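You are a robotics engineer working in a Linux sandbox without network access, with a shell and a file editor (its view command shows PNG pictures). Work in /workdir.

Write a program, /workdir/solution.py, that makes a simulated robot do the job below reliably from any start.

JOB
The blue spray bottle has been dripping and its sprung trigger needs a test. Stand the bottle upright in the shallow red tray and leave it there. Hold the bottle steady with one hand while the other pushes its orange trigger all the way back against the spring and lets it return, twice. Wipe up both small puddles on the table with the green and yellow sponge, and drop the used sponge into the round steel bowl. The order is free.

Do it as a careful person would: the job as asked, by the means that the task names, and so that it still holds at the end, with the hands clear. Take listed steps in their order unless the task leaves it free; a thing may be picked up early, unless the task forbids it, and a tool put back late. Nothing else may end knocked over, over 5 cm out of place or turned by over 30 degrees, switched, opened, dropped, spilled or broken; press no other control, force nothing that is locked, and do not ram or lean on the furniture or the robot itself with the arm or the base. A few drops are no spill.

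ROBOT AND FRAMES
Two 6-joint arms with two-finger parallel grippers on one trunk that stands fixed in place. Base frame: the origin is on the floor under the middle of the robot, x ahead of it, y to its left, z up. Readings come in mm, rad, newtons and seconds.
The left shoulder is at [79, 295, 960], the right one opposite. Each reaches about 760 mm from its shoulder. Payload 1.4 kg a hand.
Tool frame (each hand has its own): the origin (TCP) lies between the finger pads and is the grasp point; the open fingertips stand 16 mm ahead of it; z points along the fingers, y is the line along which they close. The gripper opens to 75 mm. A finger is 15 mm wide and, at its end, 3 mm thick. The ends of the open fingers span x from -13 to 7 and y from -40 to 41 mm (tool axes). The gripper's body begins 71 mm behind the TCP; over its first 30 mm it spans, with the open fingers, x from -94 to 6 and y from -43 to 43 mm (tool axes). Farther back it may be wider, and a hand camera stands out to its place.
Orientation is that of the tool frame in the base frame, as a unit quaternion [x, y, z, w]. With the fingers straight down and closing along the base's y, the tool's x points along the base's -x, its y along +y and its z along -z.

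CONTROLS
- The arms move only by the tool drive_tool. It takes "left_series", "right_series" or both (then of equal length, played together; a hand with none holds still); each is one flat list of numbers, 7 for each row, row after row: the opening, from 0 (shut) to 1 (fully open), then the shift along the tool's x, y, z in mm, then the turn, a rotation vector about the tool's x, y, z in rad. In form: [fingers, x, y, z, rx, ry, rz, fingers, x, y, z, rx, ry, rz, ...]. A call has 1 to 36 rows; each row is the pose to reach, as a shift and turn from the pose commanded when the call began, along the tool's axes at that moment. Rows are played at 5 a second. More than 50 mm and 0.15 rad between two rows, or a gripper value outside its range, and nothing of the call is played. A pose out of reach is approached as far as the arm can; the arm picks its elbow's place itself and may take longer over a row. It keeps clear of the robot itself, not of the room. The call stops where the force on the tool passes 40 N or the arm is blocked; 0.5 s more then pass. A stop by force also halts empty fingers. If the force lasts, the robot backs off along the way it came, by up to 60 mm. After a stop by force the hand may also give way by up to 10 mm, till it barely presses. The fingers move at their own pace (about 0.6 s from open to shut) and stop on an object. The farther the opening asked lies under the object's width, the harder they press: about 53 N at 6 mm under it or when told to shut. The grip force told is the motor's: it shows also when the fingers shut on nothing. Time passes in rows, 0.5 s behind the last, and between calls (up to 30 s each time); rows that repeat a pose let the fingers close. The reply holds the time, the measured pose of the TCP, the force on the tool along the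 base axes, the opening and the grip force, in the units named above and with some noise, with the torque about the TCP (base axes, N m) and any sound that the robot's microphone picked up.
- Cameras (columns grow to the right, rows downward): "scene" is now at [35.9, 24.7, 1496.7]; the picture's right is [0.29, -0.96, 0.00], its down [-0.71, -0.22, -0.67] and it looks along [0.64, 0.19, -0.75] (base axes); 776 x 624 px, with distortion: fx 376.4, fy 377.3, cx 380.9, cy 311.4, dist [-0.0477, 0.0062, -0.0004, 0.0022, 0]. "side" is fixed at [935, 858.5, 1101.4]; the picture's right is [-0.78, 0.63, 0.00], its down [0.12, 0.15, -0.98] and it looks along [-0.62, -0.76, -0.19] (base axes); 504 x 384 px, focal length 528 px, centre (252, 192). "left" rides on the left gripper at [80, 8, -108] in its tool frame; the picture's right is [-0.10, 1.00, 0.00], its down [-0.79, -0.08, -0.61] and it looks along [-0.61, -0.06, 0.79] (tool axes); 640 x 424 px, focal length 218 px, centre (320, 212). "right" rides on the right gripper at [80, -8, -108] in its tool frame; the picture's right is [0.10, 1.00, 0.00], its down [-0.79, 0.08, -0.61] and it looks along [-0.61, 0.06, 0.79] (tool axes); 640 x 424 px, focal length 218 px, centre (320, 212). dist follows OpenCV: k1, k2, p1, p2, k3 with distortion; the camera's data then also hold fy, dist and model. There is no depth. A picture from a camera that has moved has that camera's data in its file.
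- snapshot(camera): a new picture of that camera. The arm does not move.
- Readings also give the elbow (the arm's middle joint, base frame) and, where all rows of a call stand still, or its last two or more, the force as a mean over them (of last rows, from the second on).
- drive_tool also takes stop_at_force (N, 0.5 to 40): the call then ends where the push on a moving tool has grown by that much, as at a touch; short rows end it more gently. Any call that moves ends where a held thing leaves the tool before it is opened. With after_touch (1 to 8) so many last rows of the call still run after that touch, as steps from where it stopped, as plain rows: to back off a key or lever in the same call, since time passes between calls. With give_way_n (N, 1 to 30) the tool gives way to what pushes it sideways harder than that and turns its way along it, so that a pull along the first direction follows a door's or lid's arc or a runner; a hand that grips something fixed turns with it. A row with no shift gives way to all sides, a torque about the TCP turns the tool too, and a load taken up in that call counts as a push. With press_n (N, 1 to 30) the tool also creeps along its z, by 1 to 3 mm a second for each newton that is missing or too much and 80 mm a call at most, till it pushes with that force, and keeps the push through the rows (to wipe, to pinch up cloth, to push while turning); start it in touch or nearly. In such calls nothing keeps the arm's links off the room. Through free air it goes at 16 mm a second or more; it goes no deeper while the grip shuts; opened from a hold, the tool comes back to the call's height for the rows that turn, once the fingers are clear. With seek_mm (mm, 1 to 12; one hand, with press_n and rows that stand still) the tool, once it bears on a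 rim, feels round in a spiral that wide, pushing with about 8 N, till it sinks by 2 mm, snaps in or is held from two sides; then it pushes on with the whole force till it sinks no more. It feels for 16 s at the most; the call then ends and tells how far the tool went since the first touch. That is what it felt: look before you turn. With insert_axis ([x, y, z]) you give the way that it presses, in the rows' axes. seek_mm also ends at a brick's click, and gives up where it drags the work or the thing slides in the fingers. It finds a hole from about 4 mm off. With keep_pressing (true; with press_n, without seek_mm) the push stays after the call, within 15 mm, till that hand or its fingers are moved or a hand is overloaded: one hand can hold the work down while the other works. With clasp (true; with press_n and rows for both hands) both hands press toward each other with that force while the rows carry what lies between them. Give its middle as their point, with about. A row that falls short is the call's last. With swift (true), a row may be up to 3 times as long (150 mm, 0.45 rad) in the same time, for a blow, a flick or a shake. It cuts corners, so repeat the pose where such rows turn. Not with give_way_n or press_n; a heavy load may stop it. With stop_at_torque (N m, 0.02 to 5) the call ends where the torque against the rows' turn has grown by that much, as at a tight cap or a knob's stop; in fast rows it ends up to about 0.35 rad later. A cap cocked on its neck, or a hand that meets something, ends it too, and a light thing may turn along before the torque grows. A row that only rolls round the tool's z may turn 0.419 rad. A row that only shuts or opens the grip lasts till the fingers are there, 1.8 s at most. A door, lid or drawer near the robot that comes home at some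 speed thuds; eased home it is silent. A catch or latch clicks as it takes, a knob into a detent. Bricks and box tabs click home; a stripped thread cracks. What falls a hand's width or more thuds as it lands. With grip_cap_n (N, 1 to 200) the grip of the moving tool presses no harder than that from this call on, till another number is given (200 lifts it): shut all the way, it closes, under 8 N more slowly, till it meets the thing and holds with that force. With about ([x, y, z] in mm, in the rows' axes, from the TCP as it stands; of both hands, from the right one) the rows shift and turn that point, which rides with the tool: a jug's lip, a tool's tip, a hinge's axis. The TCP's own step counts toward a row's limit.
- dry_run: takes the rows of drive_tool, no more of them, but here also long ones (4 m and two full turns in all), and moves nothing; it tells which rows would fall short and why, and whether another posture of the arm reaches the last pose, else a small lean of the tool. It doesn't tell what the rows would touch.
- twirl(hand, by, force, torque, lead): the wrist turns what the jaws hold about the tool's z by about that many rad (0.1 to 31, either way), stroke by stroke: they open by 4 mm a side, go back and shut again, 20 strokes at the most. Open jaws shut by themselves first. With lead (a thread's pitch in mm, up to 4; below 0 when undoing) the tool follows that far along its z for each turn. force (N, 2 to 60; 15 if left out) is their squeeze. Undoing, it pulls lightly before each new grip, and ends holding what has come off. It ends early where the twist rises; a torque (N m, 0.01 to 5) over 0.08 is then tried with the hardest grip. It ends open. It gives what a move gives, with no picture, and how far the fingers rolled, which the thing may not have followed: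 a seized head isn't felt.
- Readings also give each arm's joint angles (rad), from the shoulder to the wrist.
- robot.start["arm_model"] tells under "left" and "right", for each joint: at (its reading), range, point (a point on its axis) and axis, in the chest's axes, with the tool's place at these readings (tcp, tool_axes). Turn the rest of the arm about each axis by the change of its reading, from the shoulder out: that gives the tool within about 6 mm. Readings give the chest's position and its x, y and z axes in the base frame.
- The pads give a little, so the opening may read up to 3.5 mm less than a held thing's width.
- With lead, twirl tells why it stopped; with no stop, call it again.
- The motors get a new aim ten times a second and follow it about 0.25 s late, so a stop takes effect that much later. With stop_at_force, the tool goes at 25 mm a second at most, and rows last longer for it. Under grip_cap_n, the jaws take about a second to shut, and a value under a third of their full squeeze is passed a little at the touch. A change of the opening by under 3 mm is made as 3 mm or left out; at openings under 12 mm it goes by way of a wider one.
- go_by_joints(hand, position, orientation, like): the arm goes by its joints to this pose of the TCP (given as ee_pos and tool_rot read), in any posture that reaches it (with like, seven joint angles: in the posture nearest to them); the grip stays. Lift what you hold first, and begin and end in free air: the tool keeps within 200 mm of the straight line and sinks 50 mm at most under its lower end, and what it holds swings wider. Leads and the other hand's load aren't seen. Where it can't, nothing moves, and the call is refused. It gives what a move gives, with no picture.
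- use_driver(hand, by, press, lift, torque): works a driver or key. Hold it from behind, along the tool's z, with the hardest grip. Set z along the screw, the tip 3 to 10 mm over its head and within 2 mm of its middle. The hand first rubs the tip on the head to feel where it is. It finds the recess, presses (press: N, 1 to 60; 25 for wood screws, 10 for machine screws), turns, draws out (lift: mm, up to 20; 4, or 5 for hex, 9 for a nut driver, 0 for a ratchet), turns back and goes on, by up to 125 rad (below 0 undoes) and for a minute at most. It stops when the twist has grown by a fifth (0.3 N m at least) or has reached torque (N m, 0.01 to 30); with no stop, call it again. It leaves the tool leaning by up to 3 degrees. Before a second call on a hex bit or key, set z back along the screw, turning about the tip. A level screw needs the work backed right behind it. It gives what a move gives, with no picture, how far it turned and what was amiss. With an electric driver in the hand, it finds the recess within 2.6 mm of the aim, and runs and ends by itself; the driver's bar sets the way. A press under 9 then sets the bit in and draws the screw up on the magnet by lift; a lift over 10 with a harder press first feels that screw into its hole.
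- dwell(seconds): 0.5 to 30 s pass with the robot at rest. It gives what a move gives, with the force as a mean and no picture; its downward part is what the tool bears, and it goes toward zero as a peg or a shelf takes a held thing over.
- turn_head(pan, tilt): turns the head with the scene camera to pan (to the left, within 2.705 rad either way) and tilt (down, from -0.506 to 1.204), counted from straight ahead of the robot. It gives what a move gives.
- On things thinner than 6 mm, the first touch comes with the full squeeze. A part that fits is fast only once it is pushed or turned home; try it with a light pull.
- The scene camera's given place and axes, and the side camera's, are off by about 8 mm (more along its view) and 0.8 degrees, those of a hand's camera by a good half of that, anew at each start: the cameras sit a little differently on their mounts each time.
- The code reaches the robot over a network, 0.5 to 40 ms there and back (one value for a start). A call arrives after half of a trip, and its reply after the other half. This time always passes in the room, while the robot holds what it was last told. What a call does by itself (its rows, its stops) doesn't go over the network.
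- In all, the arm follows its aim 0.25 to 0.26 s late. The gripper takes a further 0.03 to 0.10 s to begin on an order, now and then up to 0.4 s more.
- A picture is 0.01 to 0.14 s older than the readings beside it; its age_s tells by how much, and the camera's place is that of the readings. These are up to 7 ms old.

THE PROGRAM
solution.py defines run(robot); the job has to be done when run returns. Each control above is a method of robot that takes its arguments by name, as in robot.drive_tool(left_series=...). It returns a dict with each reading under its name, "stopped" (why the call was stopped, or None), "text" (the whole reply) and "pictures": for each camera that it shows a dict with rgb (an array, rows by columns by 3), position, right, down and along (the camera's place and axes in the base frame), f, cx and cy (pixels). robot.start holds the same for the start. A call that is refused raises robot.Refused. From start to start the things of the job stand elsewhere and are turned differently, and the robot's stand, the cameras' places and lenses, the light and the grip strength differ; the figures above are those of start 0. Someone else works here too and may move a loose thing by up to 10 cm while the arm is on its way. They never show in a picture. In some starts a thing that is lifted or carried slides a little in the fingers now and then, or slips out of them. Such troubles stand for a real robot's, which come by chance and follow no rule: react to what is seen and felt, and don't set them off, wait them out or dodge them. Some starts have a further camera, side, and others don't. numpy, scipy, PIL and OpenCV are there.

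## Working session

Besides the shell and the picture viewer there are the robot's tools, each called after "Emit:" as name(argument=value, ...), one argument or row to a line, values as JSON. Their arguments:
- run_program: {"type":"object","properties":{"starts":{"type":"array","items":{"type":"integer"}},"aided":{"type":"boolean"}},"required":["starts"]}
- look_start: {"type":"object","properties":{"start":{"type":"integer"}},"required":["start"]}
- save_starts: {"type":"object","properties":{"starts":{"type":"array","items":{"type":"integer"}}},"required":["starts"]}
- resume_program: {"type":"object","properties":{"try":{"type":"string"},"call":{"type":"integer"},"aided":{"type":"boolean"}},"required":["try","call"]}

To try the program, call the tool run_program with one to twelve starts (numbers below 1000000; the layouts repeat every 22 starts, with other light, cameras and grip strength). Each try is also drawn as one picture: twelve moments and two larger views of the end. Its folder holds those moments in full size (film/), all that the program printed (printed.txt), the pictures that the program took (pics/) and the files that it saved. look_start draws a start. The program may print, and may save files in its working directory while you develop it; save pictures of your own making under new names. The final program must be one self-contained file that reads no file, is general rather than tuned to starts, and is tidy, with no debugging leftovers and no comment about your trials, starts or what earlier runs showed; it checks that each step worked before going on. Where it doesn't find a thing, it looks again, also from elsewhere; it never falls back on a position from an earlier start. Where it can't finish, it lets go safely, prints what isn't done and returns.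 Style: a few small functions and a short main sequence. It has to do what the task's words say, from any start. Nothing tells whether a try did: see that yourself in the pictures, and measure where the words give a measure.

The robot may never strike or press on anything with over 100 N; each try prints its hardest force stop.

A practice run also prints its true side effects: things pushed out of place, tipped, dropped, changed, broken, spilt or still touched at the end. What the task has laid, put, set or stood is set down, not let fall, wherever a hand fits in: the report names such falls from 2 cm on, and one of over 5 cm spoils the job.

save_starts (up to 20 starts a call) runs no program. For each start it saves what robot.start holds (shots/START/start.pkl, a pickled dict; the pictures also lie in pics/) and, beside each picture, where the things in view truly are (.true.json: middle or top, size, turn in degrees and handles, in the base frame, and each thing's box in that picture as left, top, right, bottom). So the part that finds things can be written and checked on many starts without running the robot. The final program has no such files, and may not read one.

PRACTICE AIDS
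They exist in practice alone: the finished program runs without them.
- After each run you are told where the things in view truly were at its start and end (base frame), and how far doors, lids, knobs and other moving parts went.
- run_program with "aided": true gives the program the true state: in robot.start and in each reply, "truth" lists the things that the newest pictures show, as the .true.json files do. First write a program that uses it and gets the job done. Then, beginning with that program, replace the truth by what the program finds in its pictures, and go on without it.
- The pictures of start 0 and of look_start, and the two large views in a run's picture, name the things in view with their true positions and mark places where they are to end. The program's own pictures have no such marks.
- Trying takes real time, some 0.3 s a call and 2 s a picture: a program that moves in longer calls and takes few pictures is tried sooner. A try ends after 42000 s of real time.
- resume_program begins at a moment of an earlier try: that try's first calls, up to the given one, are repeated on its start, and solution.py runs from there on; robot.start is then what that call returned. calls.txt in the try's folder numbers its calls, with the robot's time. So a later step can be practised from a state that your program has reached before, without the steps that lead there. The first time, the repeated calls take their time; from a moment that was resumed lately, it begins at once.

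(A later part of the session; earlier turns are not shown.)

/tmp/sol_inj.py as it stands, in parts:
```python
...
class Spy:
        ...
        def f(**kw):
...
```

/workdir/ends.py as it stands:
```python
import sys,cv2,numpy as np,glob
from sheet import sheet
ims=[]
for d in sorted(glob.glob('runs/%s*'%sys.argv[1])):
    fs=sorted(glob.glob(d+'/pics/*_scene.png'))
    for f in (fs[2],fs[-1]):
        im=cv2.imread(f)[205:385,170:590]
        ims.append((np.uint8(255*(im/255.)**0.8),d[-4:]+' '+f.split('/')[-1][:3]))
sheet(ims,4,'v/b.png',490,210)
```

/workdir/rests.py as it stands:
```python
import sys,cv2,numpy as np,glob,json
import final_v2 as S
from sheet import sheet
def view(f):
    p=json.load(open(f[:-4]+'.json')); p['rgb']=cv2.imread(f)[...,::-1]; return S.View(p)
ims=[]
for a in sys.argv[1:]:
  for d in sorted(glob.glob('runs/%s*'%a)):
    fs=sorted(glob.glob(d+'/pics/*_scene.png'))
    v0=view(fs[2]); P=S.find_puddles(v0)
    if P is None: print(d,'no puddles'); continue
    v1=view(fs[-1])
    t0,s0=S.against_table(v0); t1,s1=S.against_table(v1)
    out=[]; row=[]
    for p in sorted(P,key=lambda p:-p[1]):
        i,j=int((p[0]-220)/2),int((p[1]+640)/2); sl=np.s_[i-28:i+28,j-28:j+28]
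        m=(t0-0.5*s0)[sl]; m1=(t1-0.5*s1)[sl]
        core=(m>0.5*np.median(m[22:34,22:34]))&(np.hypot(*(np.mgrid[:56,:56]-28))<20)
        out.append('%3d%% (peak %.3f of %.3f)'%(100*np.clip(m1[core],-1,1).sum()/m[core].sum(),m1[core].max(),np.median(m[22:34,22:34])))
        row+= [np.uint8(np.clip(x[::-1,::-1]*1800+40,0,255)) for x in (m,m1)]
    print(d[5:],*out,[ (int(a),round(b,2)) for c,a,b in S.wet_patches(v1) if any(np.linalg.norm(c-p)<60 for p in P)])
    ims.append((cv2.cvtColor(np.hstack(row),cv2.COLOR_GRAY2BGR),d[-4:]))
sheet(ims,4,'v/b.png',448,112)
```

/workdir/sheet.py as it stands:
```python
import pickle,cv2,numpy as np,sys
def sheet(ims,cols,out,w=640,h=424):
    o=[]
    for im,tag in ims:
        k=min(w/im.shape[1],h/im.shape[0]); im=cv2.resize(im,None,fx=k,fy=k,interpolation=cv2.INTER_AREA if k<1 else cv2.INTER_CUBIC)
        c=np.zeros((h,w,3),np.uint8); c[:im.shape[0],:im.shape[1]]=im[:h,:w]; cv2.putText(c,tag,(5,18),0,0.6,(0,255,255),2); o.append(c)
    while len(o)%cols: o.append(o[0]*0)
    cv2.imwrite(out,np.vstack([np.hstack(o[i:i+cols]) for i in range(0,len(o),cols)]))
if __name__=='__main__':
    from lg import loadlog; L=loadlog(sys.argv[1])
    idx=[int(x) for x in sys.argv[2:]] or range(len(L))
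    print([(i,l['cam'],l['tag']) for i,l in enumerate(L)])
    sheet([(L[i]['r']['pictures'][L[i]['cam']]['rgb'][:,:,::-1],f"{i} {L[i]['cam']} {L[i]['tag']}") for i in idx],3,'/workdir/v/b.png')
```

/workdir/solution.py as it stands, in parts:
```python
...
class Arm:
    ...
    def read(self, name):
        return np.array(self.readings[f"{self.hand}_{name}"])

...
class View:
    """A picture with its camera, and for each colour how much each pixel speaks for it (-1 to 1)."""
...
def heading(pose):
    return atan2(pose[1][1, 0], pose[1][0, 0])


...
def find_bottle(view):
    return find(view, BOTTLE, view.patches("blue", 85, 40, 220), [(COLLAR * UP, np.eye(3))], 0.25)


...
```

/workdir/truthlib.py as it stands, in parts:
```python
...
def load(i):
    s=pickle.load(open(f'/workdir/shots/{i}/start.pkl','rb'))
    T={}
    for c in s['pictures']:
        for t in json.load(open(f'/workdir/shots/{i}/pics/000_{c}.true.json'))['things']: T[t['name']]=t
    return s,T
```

View /workdir/v/b.png

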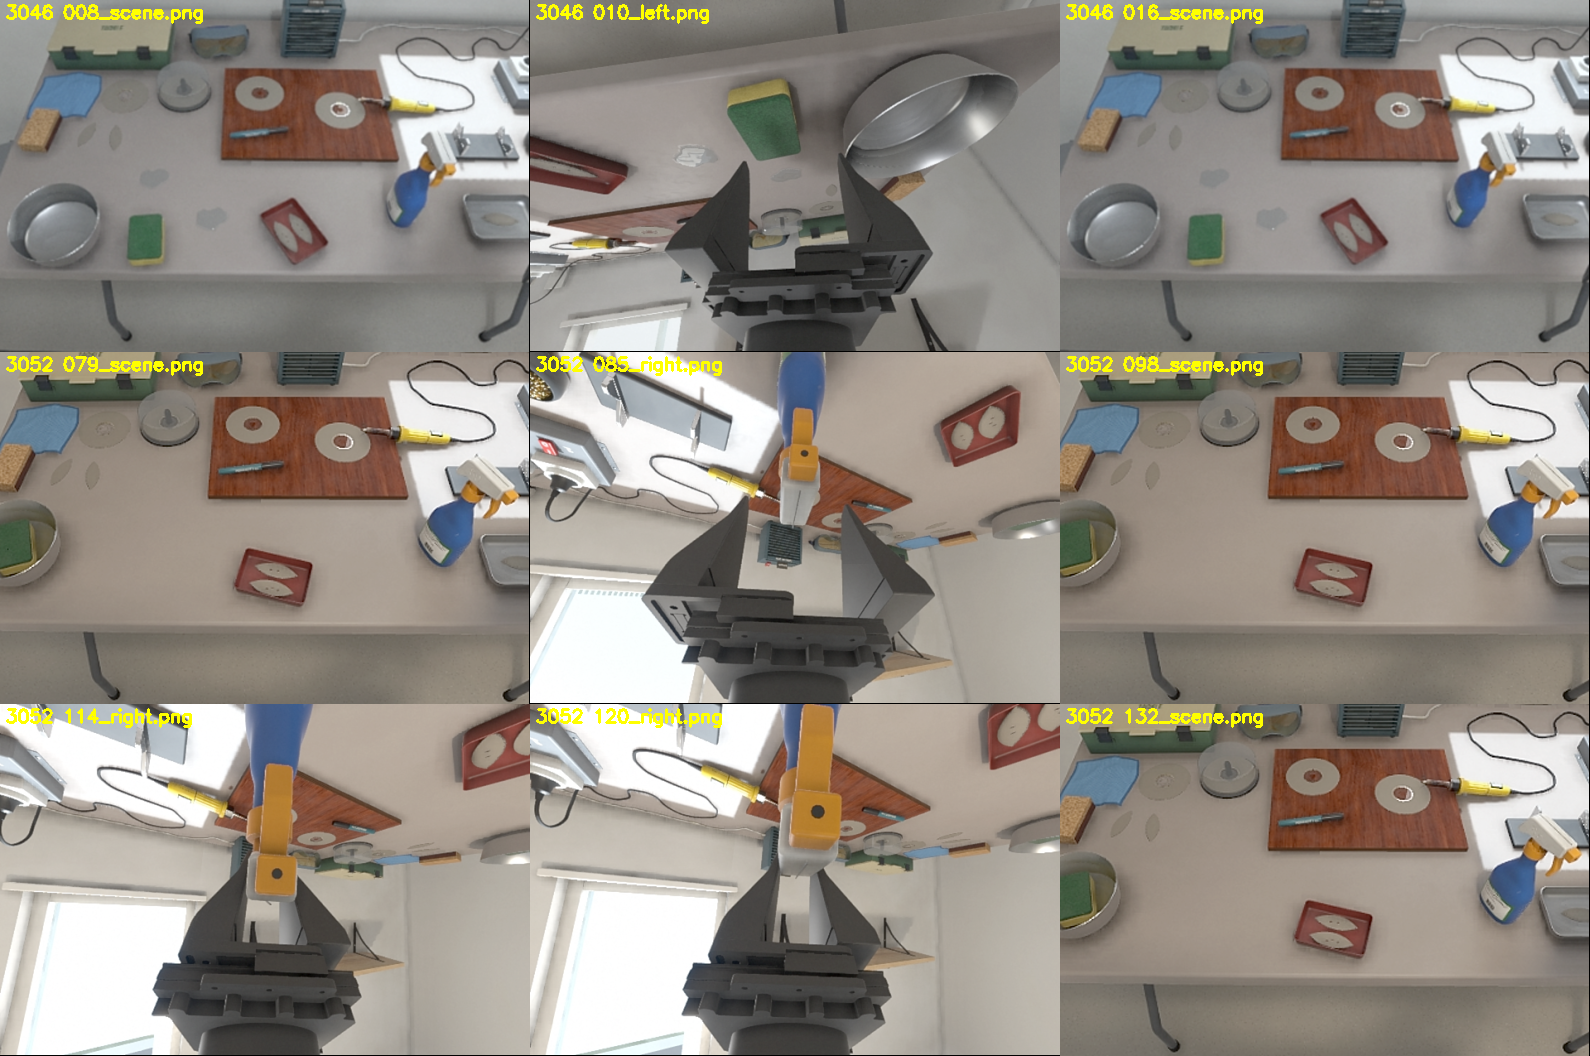

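Emit:
run_program(
  starts=[48213,91577,133901,204466,287314,350029,419853,508741,612398,734160,845527,968904],
)

```text
start 48213: the program ran to its end; ended at 215 s after 186 calls; force stops 0; side effects: none; picture: runs/045_start48213/film.png
truly, at the start (base frame, mm): spray bottle middle [434.0, -348.0, 872.0], turned -13.0 degrees; red scrap tray middle [391.0, -81.0, 771.0], turned 85.0 degrees; glass cleaner bottle trigger middle [404.0, -341.0, 940.0], turned to -0.0 degrees (shut 0.0, open 20.0); sponge middle [445.0, 199.0, 776.0]; rinse bowl middle [459.0, 372.0, 791.0], turned -92.0 degrees; spoilt leaf middle [372.0, -80.0, 765.0], turned -82.0 degrees; spoilt leaf middle [408.0, -83.0, 765.0], turned 93.0 degrees; marker cap middle [675.0, -96.0, 780.0], turned -169.0 degrees; marker pen middle [666.0, -44.0, 779.0], turned -169.0 degrees
truly, at the end (base frame, mm): spray bottle middle [398.0, -86.0, 877.0], turned 84.0 degrees; red scrap tray middle [391.0, -81.0, 771.0], turned 85.0 degrees; glass cleaner bottle trigger middle [395.0, -117.0, 945.0], turned to -0.0 degrees (shut 0.0, open 20.0); sponge middle [460.0, 378.0, 781.0]; rinse bowl middle [459.0, 372.0, 791.0], turned -92.0 degrees; steel dish middle [450.0, -550.0, 771.0], turned -90.0 degrees; pierced flasher leaf middle [451.0, -550.0, 765.0], turned -88.0 degrees
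truly, parts that move: glass cleaner bottle trigger turns from 0 (shut) to 20 (open) degrees: -0 at the start, -0 to 20 on the way, -0 at the end; left tackle box latch turns from 0 (shut) to 80 (open) degrees: -0 at the start, -0 to -0 on the way, -0 at the end

start 91577: the program ran to its end; ended at 242 s after 209 calls; force stops 0; side effects: none; picture: runs/045_start91577/film.png
truly, at the start (base frame, mm): spray bottle middle [452.0, -385.0, 872.0], turned -31.0 degrees; red scrap tray middle [497.0, -189.0, 771.0], turned -58.0 degrees; glass cleaner bottle trigger middle [425.0, -369.0, 940.0], turned to -0.0 degrees (shut 0.0, open 20.0); sponge middle [373.0, 118.0, 776.0]; rinse bowl middle [427.0, 381.0, 791.0], turned 8.0 degrees; steel dish middle [450.0, -600.0, 771.0], turned -90.0 degrees; pierced flasher leaf middle [451.0, -600.0, 765.0], turned -88.0 degrees; spoilt leaf middle [482.0, -198.0, 765.0], turned -50.0 degrees; spoilt leaf middle [513.0, -179.0, 765.0], turned 136.0 degrees
truly, at the end (base frame, mm): spray bottle middle [489.0, -184.0, 877.0], turned -46.0 degrees; red scrap tray middle [497.0, -189.0, 771.0], turned -58.0 degrees; glass cleaner bottle trigger middle [468.0, -162.0, 945.0], turned to -0.0 degrees (shut 0.0, open 20.0); sponge middle [433.0, 382.0, 781.0]; rinse bowl middle [427.0, 381.0, 791.0], turned 8.0 degrees; steel dish middle [450.0, -600.0, 771.0], turned -90.0 degrees; pierced flasher leaf middle [451.0, -600.0, 765.0], turned -88.0 degrees; spoilt leaf middle [483.0, -198.0, 764.0], turned -49.0 degrees
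truly, parts that move: glass cleaner bottle trigger turns from 0 (shut) to 20 (open) degrees: -0 at the start, -0 to 20 on the way, -0 at the end
trouble: the thing is no longer where it was seen

start 133901: the program ran to its end; ended at 179 s after 150 calls; force stops 0; side effects: none; picture: runs/045_start133901/film.png
truly, at the start (base frame, mm): spray bottle middle [501.0, -222.0, 872.0], turned 71.0 degrees; red scrap tray middle [385.0, -79.0, 771.0], turned 15.0 degrees; glass cleaner bottle trigger middle [492.0, -251.0, 940.0], turned to -0.0 degrees (shut 0.0, open 20.0); sponge middle [393.0, 215.0, 776.0]; rinse bowl middle [446.0, 374.0, 791.0], turned -161.0 degrees; steel dish middle [450.0, -550.0, 771.0], turned -90.0 degrees; pierced flasher leaf middle [451.0, -550.0, 765.0], turned -88.0 degrees; spoilt leaf middle [380.0, -61.0, 765.0], turned -152.0 degrees; spoilt leaf middle [390.0, -96.0, 765.0], turned 23.0 degrees
truly, at the end (base frame, mm): spray bottle middle [393.0, -76.0, 877.0], turned 19.0 degrees; red scrap tray middle [385.0, -79.0, 771.0], turned 15.0 degrees; glass cleaner bottle trigger middle [364.0, -85.0, 945.0], turned to -0.0 degrees (shut 0.0, open 20.0); sponge middle [441.0, 381.0, 781.0]; rinse bowl middle [446.0, 374.0, 791.0], turned -161.0 degrees; steel dish middle [450.0, -550.0, 771.0], turned -90.0 degrees; pierced flasher leaf middle [451.0, -550.0, 765.0], turned -88.0 degrees
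truly, parts that move: glass cleaner bottle trigger turns from 0 (shut) to 20 (open) degrees: -0 at the start, -0 to 20 on the way, -0 at the end

start 204466: the program ran to its end; ended at 175 s after 147 calls; force stops 0; side effects: none; picture: runs/045_start204466/film.png
truly, at the start (base frame, mm): spray bottle middle [514.0, -359.0, 872.0], turned 0.0 degrees; red scrap tray middle [488.0, -134.0, 771.0], turned -160.0 degrees; glass cleaner bottle trigger middle [483.0, -359.0, 940.0], turned to -0.0 degrees (shut 0.0, open 20.0); sponge middle [444.0, 143.0, 776.0]; rinse bowl middle [423.0, 363.0, 791.0], turned -28.0 degrees; steel dish middle [450.0, -600.0, 771.0], turned -90.0 degrees; pierced flasher leaf middle [451.0, -600.0, 765.0], turned -88.0 degrees; spoilt leaf middle [482.0, -118.0, 765.0], turned -152.0 degrees; spoilt leaf middle [495.0, -151.0, 765.0], turned 33.0 degrees
truly, at the end (base frame, mm): spray bottle middle [500.0, -135.0, 877.0], turned 21.0 degrees; red scrap tray middle [490.0, -133.0, 771.0], turned -160.0 degrees; glass cleaner bottle trigger middle [472.0, -146.0, 945.0], turned to -0.0 degrees (shut 0.0, open 20.0); sponge middle [424.0, 366.0, 780.0]; rinse bowl middle [423.0, 363.0, 791.0], turned -28.0 degrees; steel dish middle [450.0, -600.0, 771.0], turned -90.0 degrees; pierced flasher leaf middle [451.0, -600.0, 765.0], turned -88.0 degrees
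truly, parts that move: glass cleaner bottle trigger turns from 0 (shut) to 20 (open) degrees: -0 at the start, -0 to 20 on the way, -0 at the end

start 287314: the program ran to its end; ended at 204 s after 178 calls; force stops 0; side effects: none; picture: runs/045_start287314/film.png
truly, at the start (base frame, mm): spray bottle middle [473.0, -350.0, 872.0], turned 23.0 degrees; red scrap tray middle [415.0, -42.0, 771.0], turned -105.0 degrees; glass cleaner bottle trigger middle [445.0, -363.0, 940.0], turned to -0.0 degrees (shut 0.0, open 20.0); sponge middle [415.0, 197.0, 776.0]; rinse bowl middle [466.0, 429.0, 791.0], turned -57.0 degrees; spoilt leaf middle [398.0, -38.0, 765.0], turned -97.0 degrees; spoilt leaf middle [433.0, -47.0, 765.0], turned 88.0 degrees; marker cap middle [675.0, -46.0, 780.0], turned -169.0 degrees
truly, at the end (base frame, mm): spray bottle middle [411.0, -47.0, 877.0], turned 75.0 degrees; red scrap tray middle [415.0, -42.0, 771.0], turned -105.0 degrees; glass cleaner bottle trigger middle [403.0, -76.0, 945.0], turned to -0.0 degrees (shut 0.0, open 20.0); sponge middle [461.0, 430.0, 781.0]; rinse bowl middle [466.0, 429.0, 791.0], turned -57.0 degrees; steel dish middle [450.0, -500.0, 771.0], turned -90.0 degrees; pierced flasher leaf middle [451.0, -500.0, 765.0], turned -88.0 degrees
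truly, parts that move: glass cleaner bottle trigger turns from 0 (shut) to 20 (open) degrees: -0 at the start, -0 to 20 on the way, -0 at the end; left tackle box latch turns from 0 (shut) to 80 (open) degrees: -0 at the start, -0 to -0 on the way, -0 at the end

start 350029: the program ran to its end; ended at 178 s after 156 calls; force stops 0; side effects: none; picture: runs/045_start350029/film.png
truly, at the start (base frame, mm): spray bottle middle [501.0, -222.0, 872.0], turned 72.0 degrees; red scrap tray middle [385.0, -79.0, 771.0], turned 15.0 degrees; glass cleaner bottle trigger middle [492.0, -251.0, 940.0], turned to -0.0 degrees (shut 0.0, open 20.0); sponge middle [393.0, 215.0, 776.0]; rinse bowl middle [446.0, 374.0, 791.0], turned -161.0 degrees; steel dish middle [450.0, -550.0, 771.0], turned -90.0 degrees; pierced flasher leaf middle [451.0, -550.0, 765.0], turned -88.0 degrees; spoilt leaf middle [380.0, -61.0, 765.0], turned -152.0 degrees; spoilt leaf middle [390.0, -96.0, 765.0], turned 23.0 degrees
truly, at the end (base frame, mm): spray bottle middle [387.0, -75.0, 877.0], turned 19.0 degrees; red scrap tray middle [385.0, -79.0, 771.0], turned 15.0 degrees; glass cleaner bottle trigger middle [358.0, -85.0, 945.0], turned to -0.0 degrees (shut 0.0, open 20.0); sponge middle [443.0, 384.0, 782.0]; rinse bowl middle [446.0, 374.0, 791.0], turned -161.0 degrees; steel dish middle [450.0, -550.0, 771.0], turned -90.0 degrees; pierced flasher leaf middle [451.0, -550.0, 765.0], turned -88.0 degrees
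truly, parts that move: glass cleaner bottle trigger turns from 0 (shut) to 20 (open) degrees: -0 at the start, -0 to 20 on the way, -0 at the end

start 419853: the program ran to its end; ended at 253 s after 229 calls; force stops 0; side effects: none; picture: runs/045_start419853/film.png
truly, at the start (base frame, mm): spray bottle middle [444.0, -352.0, 872.0], turned -89.0 degrees; red scrap tray middle [435.0, -86.0, 771.0], turned 141.0 degrees; glass cleaner bottle trigger middle [444.0, -321.0, 940.0], turned to -0.0 degrees (shut 0.0, open 20.0); sponge middle [422.0, 163.0, 776.0]; rinse bowl middle [501.0, 357.0, 791.0], turned 170.0 degrees; steel dish middle [450.0, -550.0, 771.0], turned -90.0 degrees; pierced flasher leaf middle [451.0, -550.0, 765.0], turned -88.0 degrees; spoilt leaf middle [446.0, -73.0, 765.0], turned 149.0 degrees; spoilt leaf middle [424.0, -101.0, 765.0], turned -26.0 degrees
truly, at the end (base frame, mm): spray bottle middle [424.0, -81.0, 877.0], turned -40.0 degrees; red scrap tray middle [435.0, -86.0, 771.0], turned 141.0 degrees; glass cleaner bottle trigger middle [401.0, -61.0, 945.0], turned to -0.0 degrees (shut 0.0, open 20.0); sponge middle [501.0, 364.0, 781.0]; rinse bowl middle [501.0, 357.0, 791.0], turned 170.0 degrees; steel dish middle [450.0, -550.0, 771.0], turned -90.0 degrees; pierced flasher leaf middle [451.0, -550.0, 765.0], turned -88.0 degrees
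truly, parts that move: glass cleaner bottle trigger turns from 0 (shut) to 20 (open) degrees: -0 at the start, -0 to 20 on the way, -0 at the end; left tackle box latch turns from 0 (shut) to 80 (open) degrees: -0 at the start, -0 to -0 on the way, -0 at the end
trouble: the bottle has slid too far to be carried on

start 508741: the program ran to its end; ended at 219 s after 194 calls; force stops 0; side effects: none; picture: runs/045_start508741/film.png
truly, at the start (base frame, mm): spray bottle middle [452.0, -385.0, 872.0], turned -31.0 degrees; red scrap tray middle [497.0, -189.0, 771.0], turned -58.0 degrees; glass cleaner bottle trigger middle [425.0, -369.0, 940.0], turned to -0.0 degrees (shut 0.0, open 20.0); sponge middle [373.0, 118.0, 776.0]; rinse bowl middle [427.0, 381.0, 791.0], turned 8.0 degrees; spoilt leaf middle [482.0, -198.0, 765.0], turned -50.0 degrees; spoilt leaf middle [513.0, -179.0, 765.0], turned 136.0 degrees; marker pen middle [666.0, -94.0, 779.0], turned -169.0 degrees; marker cap middle [675.0, -146.0, 780.0], turned -169.0 degrees
truly, at the end (base frame, mm): spray bottle middle [501.0, -188.0, 877.0], turned -58.0 degrees; red scrap tray middle [497.0, -189.0, 771.0], turned -58.0 degrees; glass cleaner bottle trigger middle [485.0, -162.0, 945.0], turned to -0.0 degrees (shut 0.0, open 20.0); sponge middle [426.0, 385.0, 780.0]; rinse bowl middle [427.0, 381.0, 791.0], turned 8.0 degrees; steel dish middle [450.0, -600.0, 771.0], turned -90.0 degrees; pierced flasher leaf middle [451.0, -600.0, 765.0], turned -88.0 degrees; spoilt leaf middle [483.0, -198.0, 764.0], turned -50.0 degrees
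truly, parts that move: glass cleaner bottle trigger turns from 0 (shut) to 20 (open) degrees: -0 at the start, -0 to 20 on the way, -0 at the end

start 612398: the program ran to its end; ended at 172 s after 143 calls; force stops 0; side effects: none; picture: runs/045_start612398/film.png
truly, at the start (base frame, mm): spray bottle middle [368.0, -321.0, 872.0], turned 87.0 degrees; red scrap tray middle [373.0, -153.0, 771.0], turned 162.0 degrees; glass cleaner bottle trigger middle [366.0, -351.0, 940.0], turned to -0.0 degrees (shut 0.0, open 20.0); sponge middle [388.0, 119.0, 776.0]; rinse bowl middle [410.0, 340.0, 791.0], turned 168.0 degrees; spoilt leaf middle [367.0, -171.0, 765.0], turned -5.0 degrees; spoilt leaf middle [378.0, -137.0, 765.0], turned 170.0 degrees; marker pen middle [616.0, -94.0, 779.0], turned -169.0 degrees; marker cap middle [625.0, -146.0, 780.0], turned -169.0 degrees
truly, at the end (base frame, mm): spray bottle middle [374.0, -148.0, 877.0], turned -7.0 degrees; red scrap tray middle [374.0, -152.0, 771.0], turned 162.0 degrees; glass cleaner bottle trigger middle [344.0, -144.0, 945.0], turned to -0.0 degrees (shut 0.0, open 20.0); sponge middle [413.0, 352.0, 782.0]; rinse bowl middle [410.0, 340.0, 791.0], turned 168.0 degrees; steel dish middle [400.0, -600.0, 771.0], turned -90.0 degrees; pierced flasher leaf middle [401.0, -600.0, 765.0], turned -88.0 degrees; spoilt leaf middle [368.0, -170.0, 764.0], turned -5.0 degrees; spoilt leaf middle [380.0, -136.0, 764.0], turned 170.0 degrees
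truly, parts that move: glass cleaner bottle trigger turns from 0 (shut) to 20 (open) degrees: -0 at the start, -0 to 20 on the way, -0 at the end; left tackle box latch turns from 0 (shut) to 80 (open) degrees: -0 at the start, -0 to -0 on the way, -0 at the end

start 734160: the program ran to its end; ended at 168 s after 147 calls; force stops 0; side effects: none; picture: runs/045_start734160/film.png
truly, at the start (base frame, mm): spray bottle middle [513.0, -359.0, 872.0], turned 0.0 degrees; red scrap tray middle [488.0, -134.0, 771.0], turned -160.0 degrees; glass cleaner bottle trigger middle [483.0, -359.0, 940.0], turned to -0.0 degrees (shut 0.0, open 20.0); sponge middle [444.0, 143.0, 776.0]; rinse bowl middle [423.0, 363.0, 791.0], turned -28.0 degrees; steel dish middle [450.0, -600.0, 771.0], turned -90.0 degrees; pierced flasher leaf middle [451.0, -600.0, 765.0], turned -88.0 degrees; spoilt leaf middle [482.0, -118.0, 765.0], turned -152.0 degrees; spoilt leaf middle [495.0, -152.0, 765.0], turned 33.0 degrees
truly, at the end (base frame, mm): spray bottle middle [496.0, -133.0, 877.0], turned 19.0 degrees; red scrap tray middle [489.0, -133.0, 771.0], turned -161.0 degrees; glass cleaner bottle trigger middle [467.0, -143.0, 945.0], turned to -0.0 degrees (shut 0.0, open 20.0); sponge middle [418.0, 364.0, 781.0]; rinse bowl middle [423.0, 363.0, 791.0], turned -28.0 degrees; steel dish middle [450.0, -600.0, 771.0], turned -90.0 degrees; pierced flasher leaf middle [451.0, -600.0, 765.0], turned -88.0 degrees
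truly, parts that move: glass cleaner bottle trigger turns from 0 (shut) to 20 (open) degrees: -0 at the start, -0 to 20 on the way, -0 at the end

start 845527: the program ran to its end; ended at 168 s after 146 calls; force stops 0; side effects: none; picture: runs/045_start845527/film.png
truly, at the start (base frame, mm): spray bottle middle [453.0, -205.0, 872.0], turned -164.0 degrees; red scrap tray middle [473.0, -83.0, 771.0], turned 156.0 degrees; glass cleaner bottle trigger middle [483.0, -196.0, 940.0], turned to -0.0 degrees (shut 0.0, open 20.0); sponge middle [405.0, 180.0, 776.0]; rinse bowl middle [435.0, 344.0, 791.0], turned 175.0 degrees; steel dish middle [450.0, -550.0, 771.0], turned -90.0 degrees; pierced flasher leaf middle [451.0, -550.0, 765.0], turned -88.0 degrees; spoilt leaf middle [480.0, -67.0, 765.0], turned 164.0 degrees; spoilt leaf middle [466.0, -100.0, 765.0], turned -11.0 degrees
truly, at the end (base frame, mm): spray bottle middle [486.0, -86.0, 877.0], turned 153.0 degrees; red scrap tray middle [473.0, -83.0, 771.0], turned 156.0 degrees; glass cleaner bottle trigger middle [513.0, -100.0, 945.0], turned to -0.0 degrees (shut 0.0, open 20.0); sponge middle [437.0, 339.0, 780.0]; rinse bowl middle [435.0, 344.0, 791.0], turned 175.0 degrees; steel dish middle [450.0, -550.0, 771.0], turned -90.0 degrees; pierced flasher leaf middle [451.0, -550.0, 765.0], turned -88.0 degrees
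truly, parts that move: glass cleaner bottle trigger turns from 0 (shut) to 20 (open) degrees: -0 at the start, -0 to 20 on the way, -0 at the end

start 968904: the program ran to its end; ended at 172 s after 149 calls; force stops 0; side effects: none; picture: runs/045_start968904/film.png
truly, at the start (base frame, mm): spray bottle middle [516.0, -228.0, 872.0], turned 164.0 degrees; red scrap tray middle [507.0, -100.0, 771.0], turned -159.0 degrees; glass cleaner bottle trigger middle [546.0, -236.0, 940.0], turned to -0.0 degrees (shut 0.0, open 20.0); sponge middle [356.0, 116.0, 776.0]; rinse bowl middle [442.0, 424.0, 791.0], turned -62.0 degrees; steel dish middle [450.0, -550.0, 771.0], turned -90.0 degrees; pierced flasher leaf middle [451.0, -550.0, 765.0], turned -88.0 degrees; spoilt leaf middle [501.0, -84.0, 765.0], turned -151.0 degrees; spoilt leaf middle [514.0, -117.0, 765.0], turned 34.0 degrees
truly, at the end (base frame, mm): spray bottle middle [535.0, -86.0, 877.0], turned -159.0 degrees; red scrap tray middle [512.0, -98.0, 771.0], turned -160.0 degrees; glass cleaner bottle trigger middle [564.0, -75.0, 945.0], turned to -0.0 degrees (shut 0.0, open 20.0); sponge middle [453.0, 426.0, 783.0]; rinse bowl middle [442.0, 424.0, 791.0], turned -62.0 degrees; steel dish middle [450.0, -550.0, 771.0], turned -90.0 degrees; pierced flasher leaf middle [451.0, -550.0, 765.0], turned -88.0 degrees
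truly, parts that move: glass cleaner bottle trigger turns from 0 (shut) to 20 (open) degrees: -0 at the start, -0 to 20 on the way, -0 at the end; left tackle box latch turns from 0 (shut) to 80 (open) degrees: -0 at the start, -0 to -0 on the way, -0 at the end
```

```bash
cd /workdir; python3 rests.py 045_ && python3 ends.py 045_; ls runs/045_start91577/pics | grep png | tr '\n' ' '; echo; cmp solution.py final_v3.py && cmp solution.py runs/045_start968904/solution.py && echo same; grep -n -E "print\(|open\(|note\(|truth|pickle|TODO" solution.py; python3 - <<'E'
import ast,re
s=open('/workdir/solution.py').read(); t=ast.parse(s)
names=[n.name for n in ast.walk(t) if isinstance(n,(ast.FunctionDef,ast.ClassDef))]+[x.id for n in t.body if isinstance(n,ast.Assign) for tg in n.targets for x in ast.walk(tg) if isinstance(x,ast.Name)]+[a.asname or a.name for n in t.body if isinstance(n,(ast.Import,ast.ImportFrom)) for a in n.names]
print('unused:',[n for n in names if len(re.findall(r'\b'+n+r'\b',s))<2])
E
```

```text
045_start133901   0% (peak 0.010 of 0.119)   0% (peak 0.008 of 0.110) []
045_start204466   0% (peak 0.013 of 0.119)  -3% (peak 0.007 of 0.121) []
045_start287314   0% (peak 0.007 of 0.118)   0% (peak 0.010 of 0.116) []
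045_start350029   0% (peak 0.009 of 0.118)   0% (peak 0.007 of 0.106) []
045_start419853   0% (peak 0.012 of 0.121)   0% (peak 0.007 of 0.116) []
045_start48213   1% (peak 0.008 of 0.110)  -1% (peak 0.003 of 0.104) []
045_start508741   1% (peak 0.018 of 0.123)  -1% (peak 0.011 of 0.123) []
045_start612398   0% (peak 0.011 of 0.122)   0% (peak 0.009 of 0.115) []
045_start734160   0% (peak 0.004 of 0.101)  -3% (peak 0.002 of 0.099) []
045_start845527   0% (peak 0.009 of 0.125)   0% (peak 0.007 of 0.120) []
045_start91577   0% (peak 0.009 of 0.124)   0% (peak 0.005 of 0.122) []
045_start968904   1% (peak 0.008 of 0.125)  -1% (peak 0.006 of 0.127) []
000_left.png 000_right.png 000_scene.png 000_side.png 002_scene.png 005_left.png 007_right.png 008_scene.png 010_left.png 015_left.png 068_scene.png 072_scene.png 078_scene.png 079_scene.png 081_right.png 084_right.png 092_right.png 099_right.png 100_right.png 103_right.png 105_right.png 108_right.png 110_right.png 112_right.png 115_right.png 117_right.png 119_right.png 132_left.png 135_left.png 138_left.png 149_left.png 152_left.png 156_left.png 171_scene.png 173_right.png 179_scene.png 181_right.png 188_right.png 200_right.png 208_right.png 209_right.png 211_right.png 213_right.png 216_right.png 218_right.png 219_scene.png 221_scene.png 232_scene.png 237_scene.png 
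same
1095:        print("trouble:", trouble)
1119:            print("not done:", chore.name)
unused: []
```

View /workdir/v/b.png

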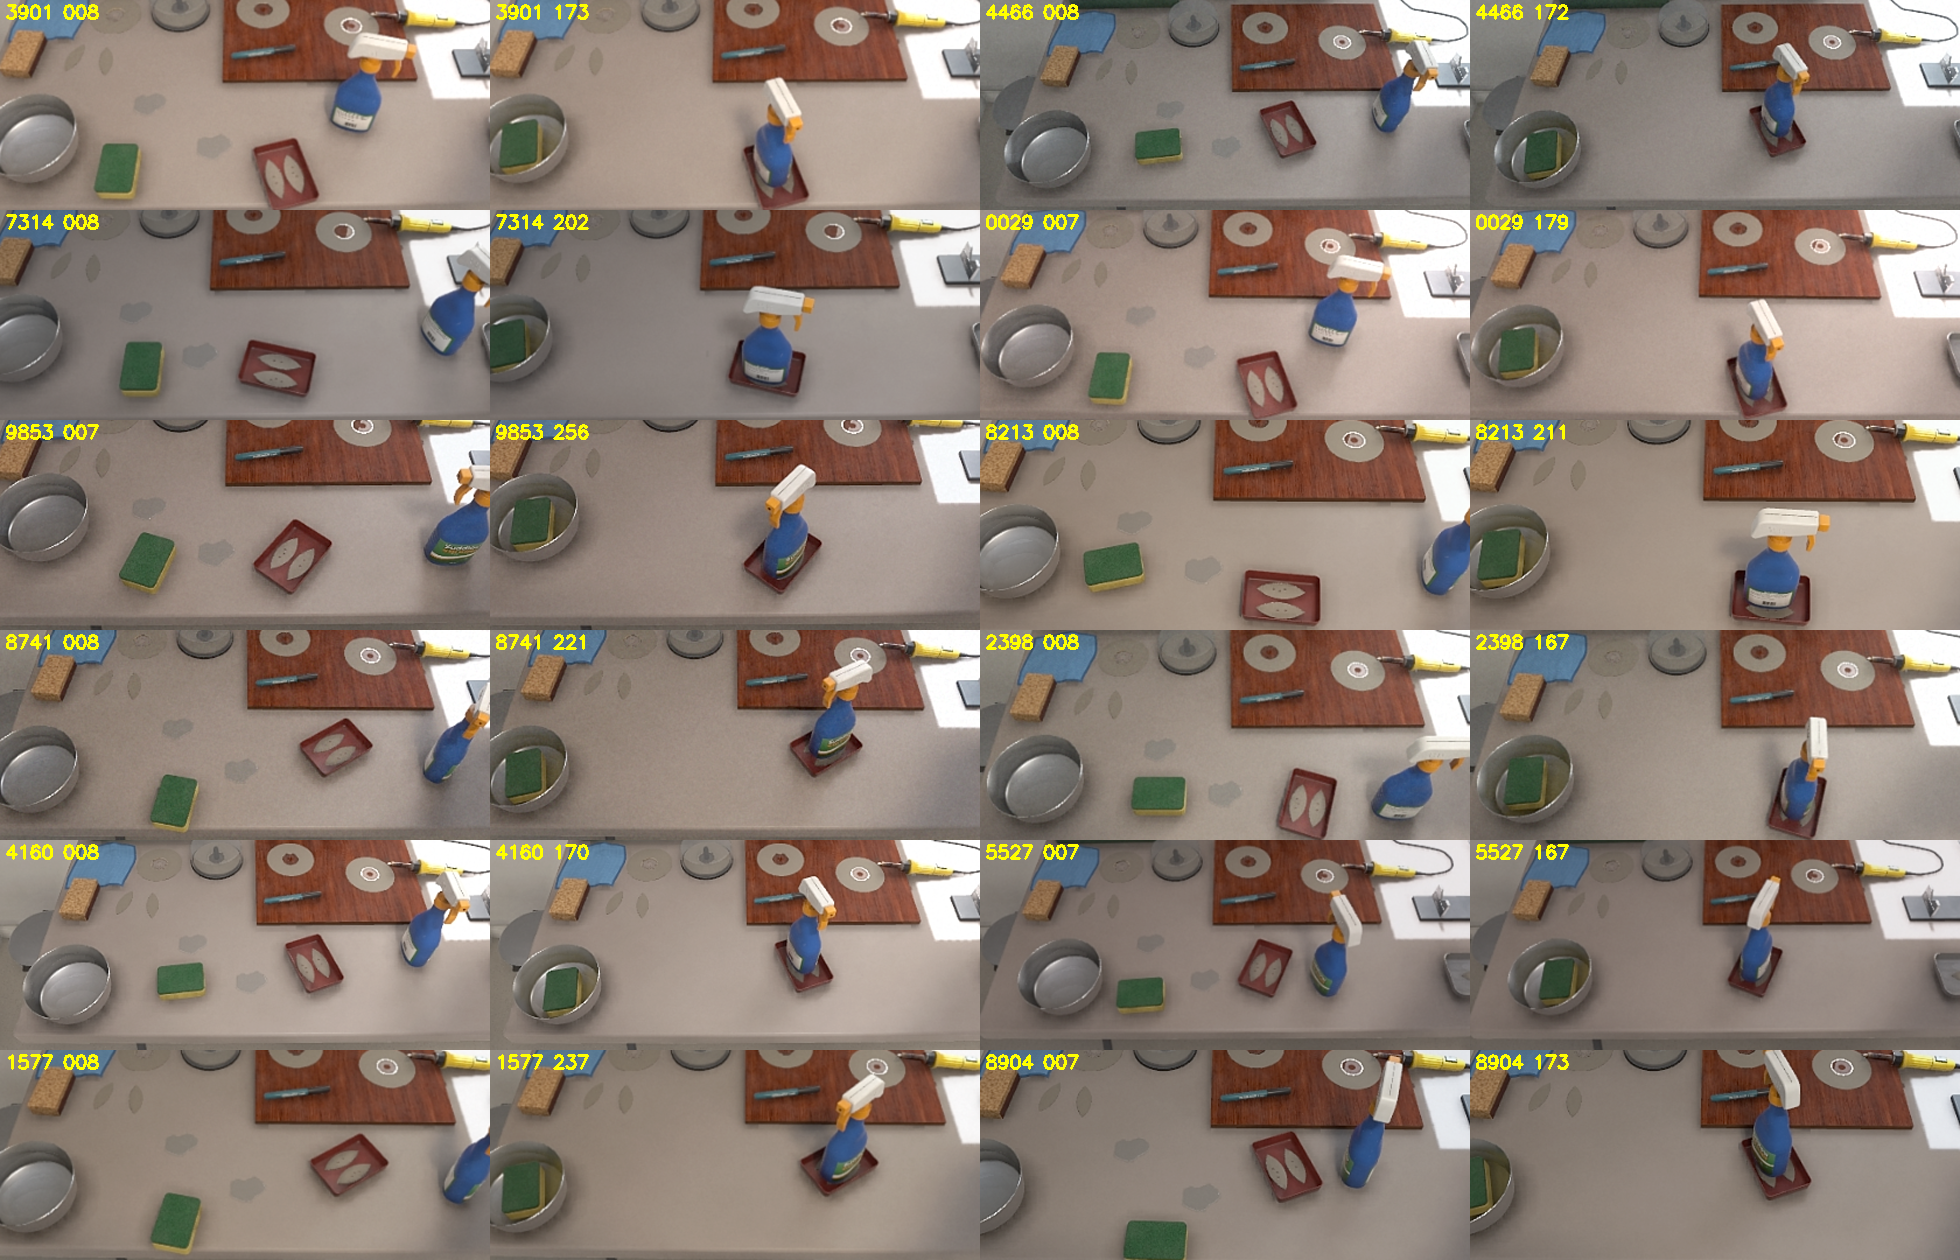

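```bash
cd /workdir && python3 - <<'E'
import json,cv2,numpy as np,glob
import final_v3 as S
def view(f):
    p=json.load(open(f[:-4]+'.json')); p['rgb']=cv2.imread(f)[...,::-1]; return S.View(p)
for n in (171,179):
    b=S.find_bottle(view('runs/045_start91577/pics/%03d_scene.png'%n)); print(n,b[0].round(),round(np.degrees(S.heading(b))))
E
cat runs/04[345]_*/printed.txt | grep -v '^$' | sort | uniq -c; md5sum solution.py final_v3.py
```

```text
171 [545.  25. 930.] -162
179 [540.  32. 930.] 178
      2 trouble: the bottle has slid too far to be carried on
      1 trouble: the bottle's head was missed
      2 trouble: the thing is no longer where it was seen
d70bccb38e338327bdfee0f04a168e23  solution.py
d70bccb38e338327bdfee0f04a168e23  final_v3.py
```

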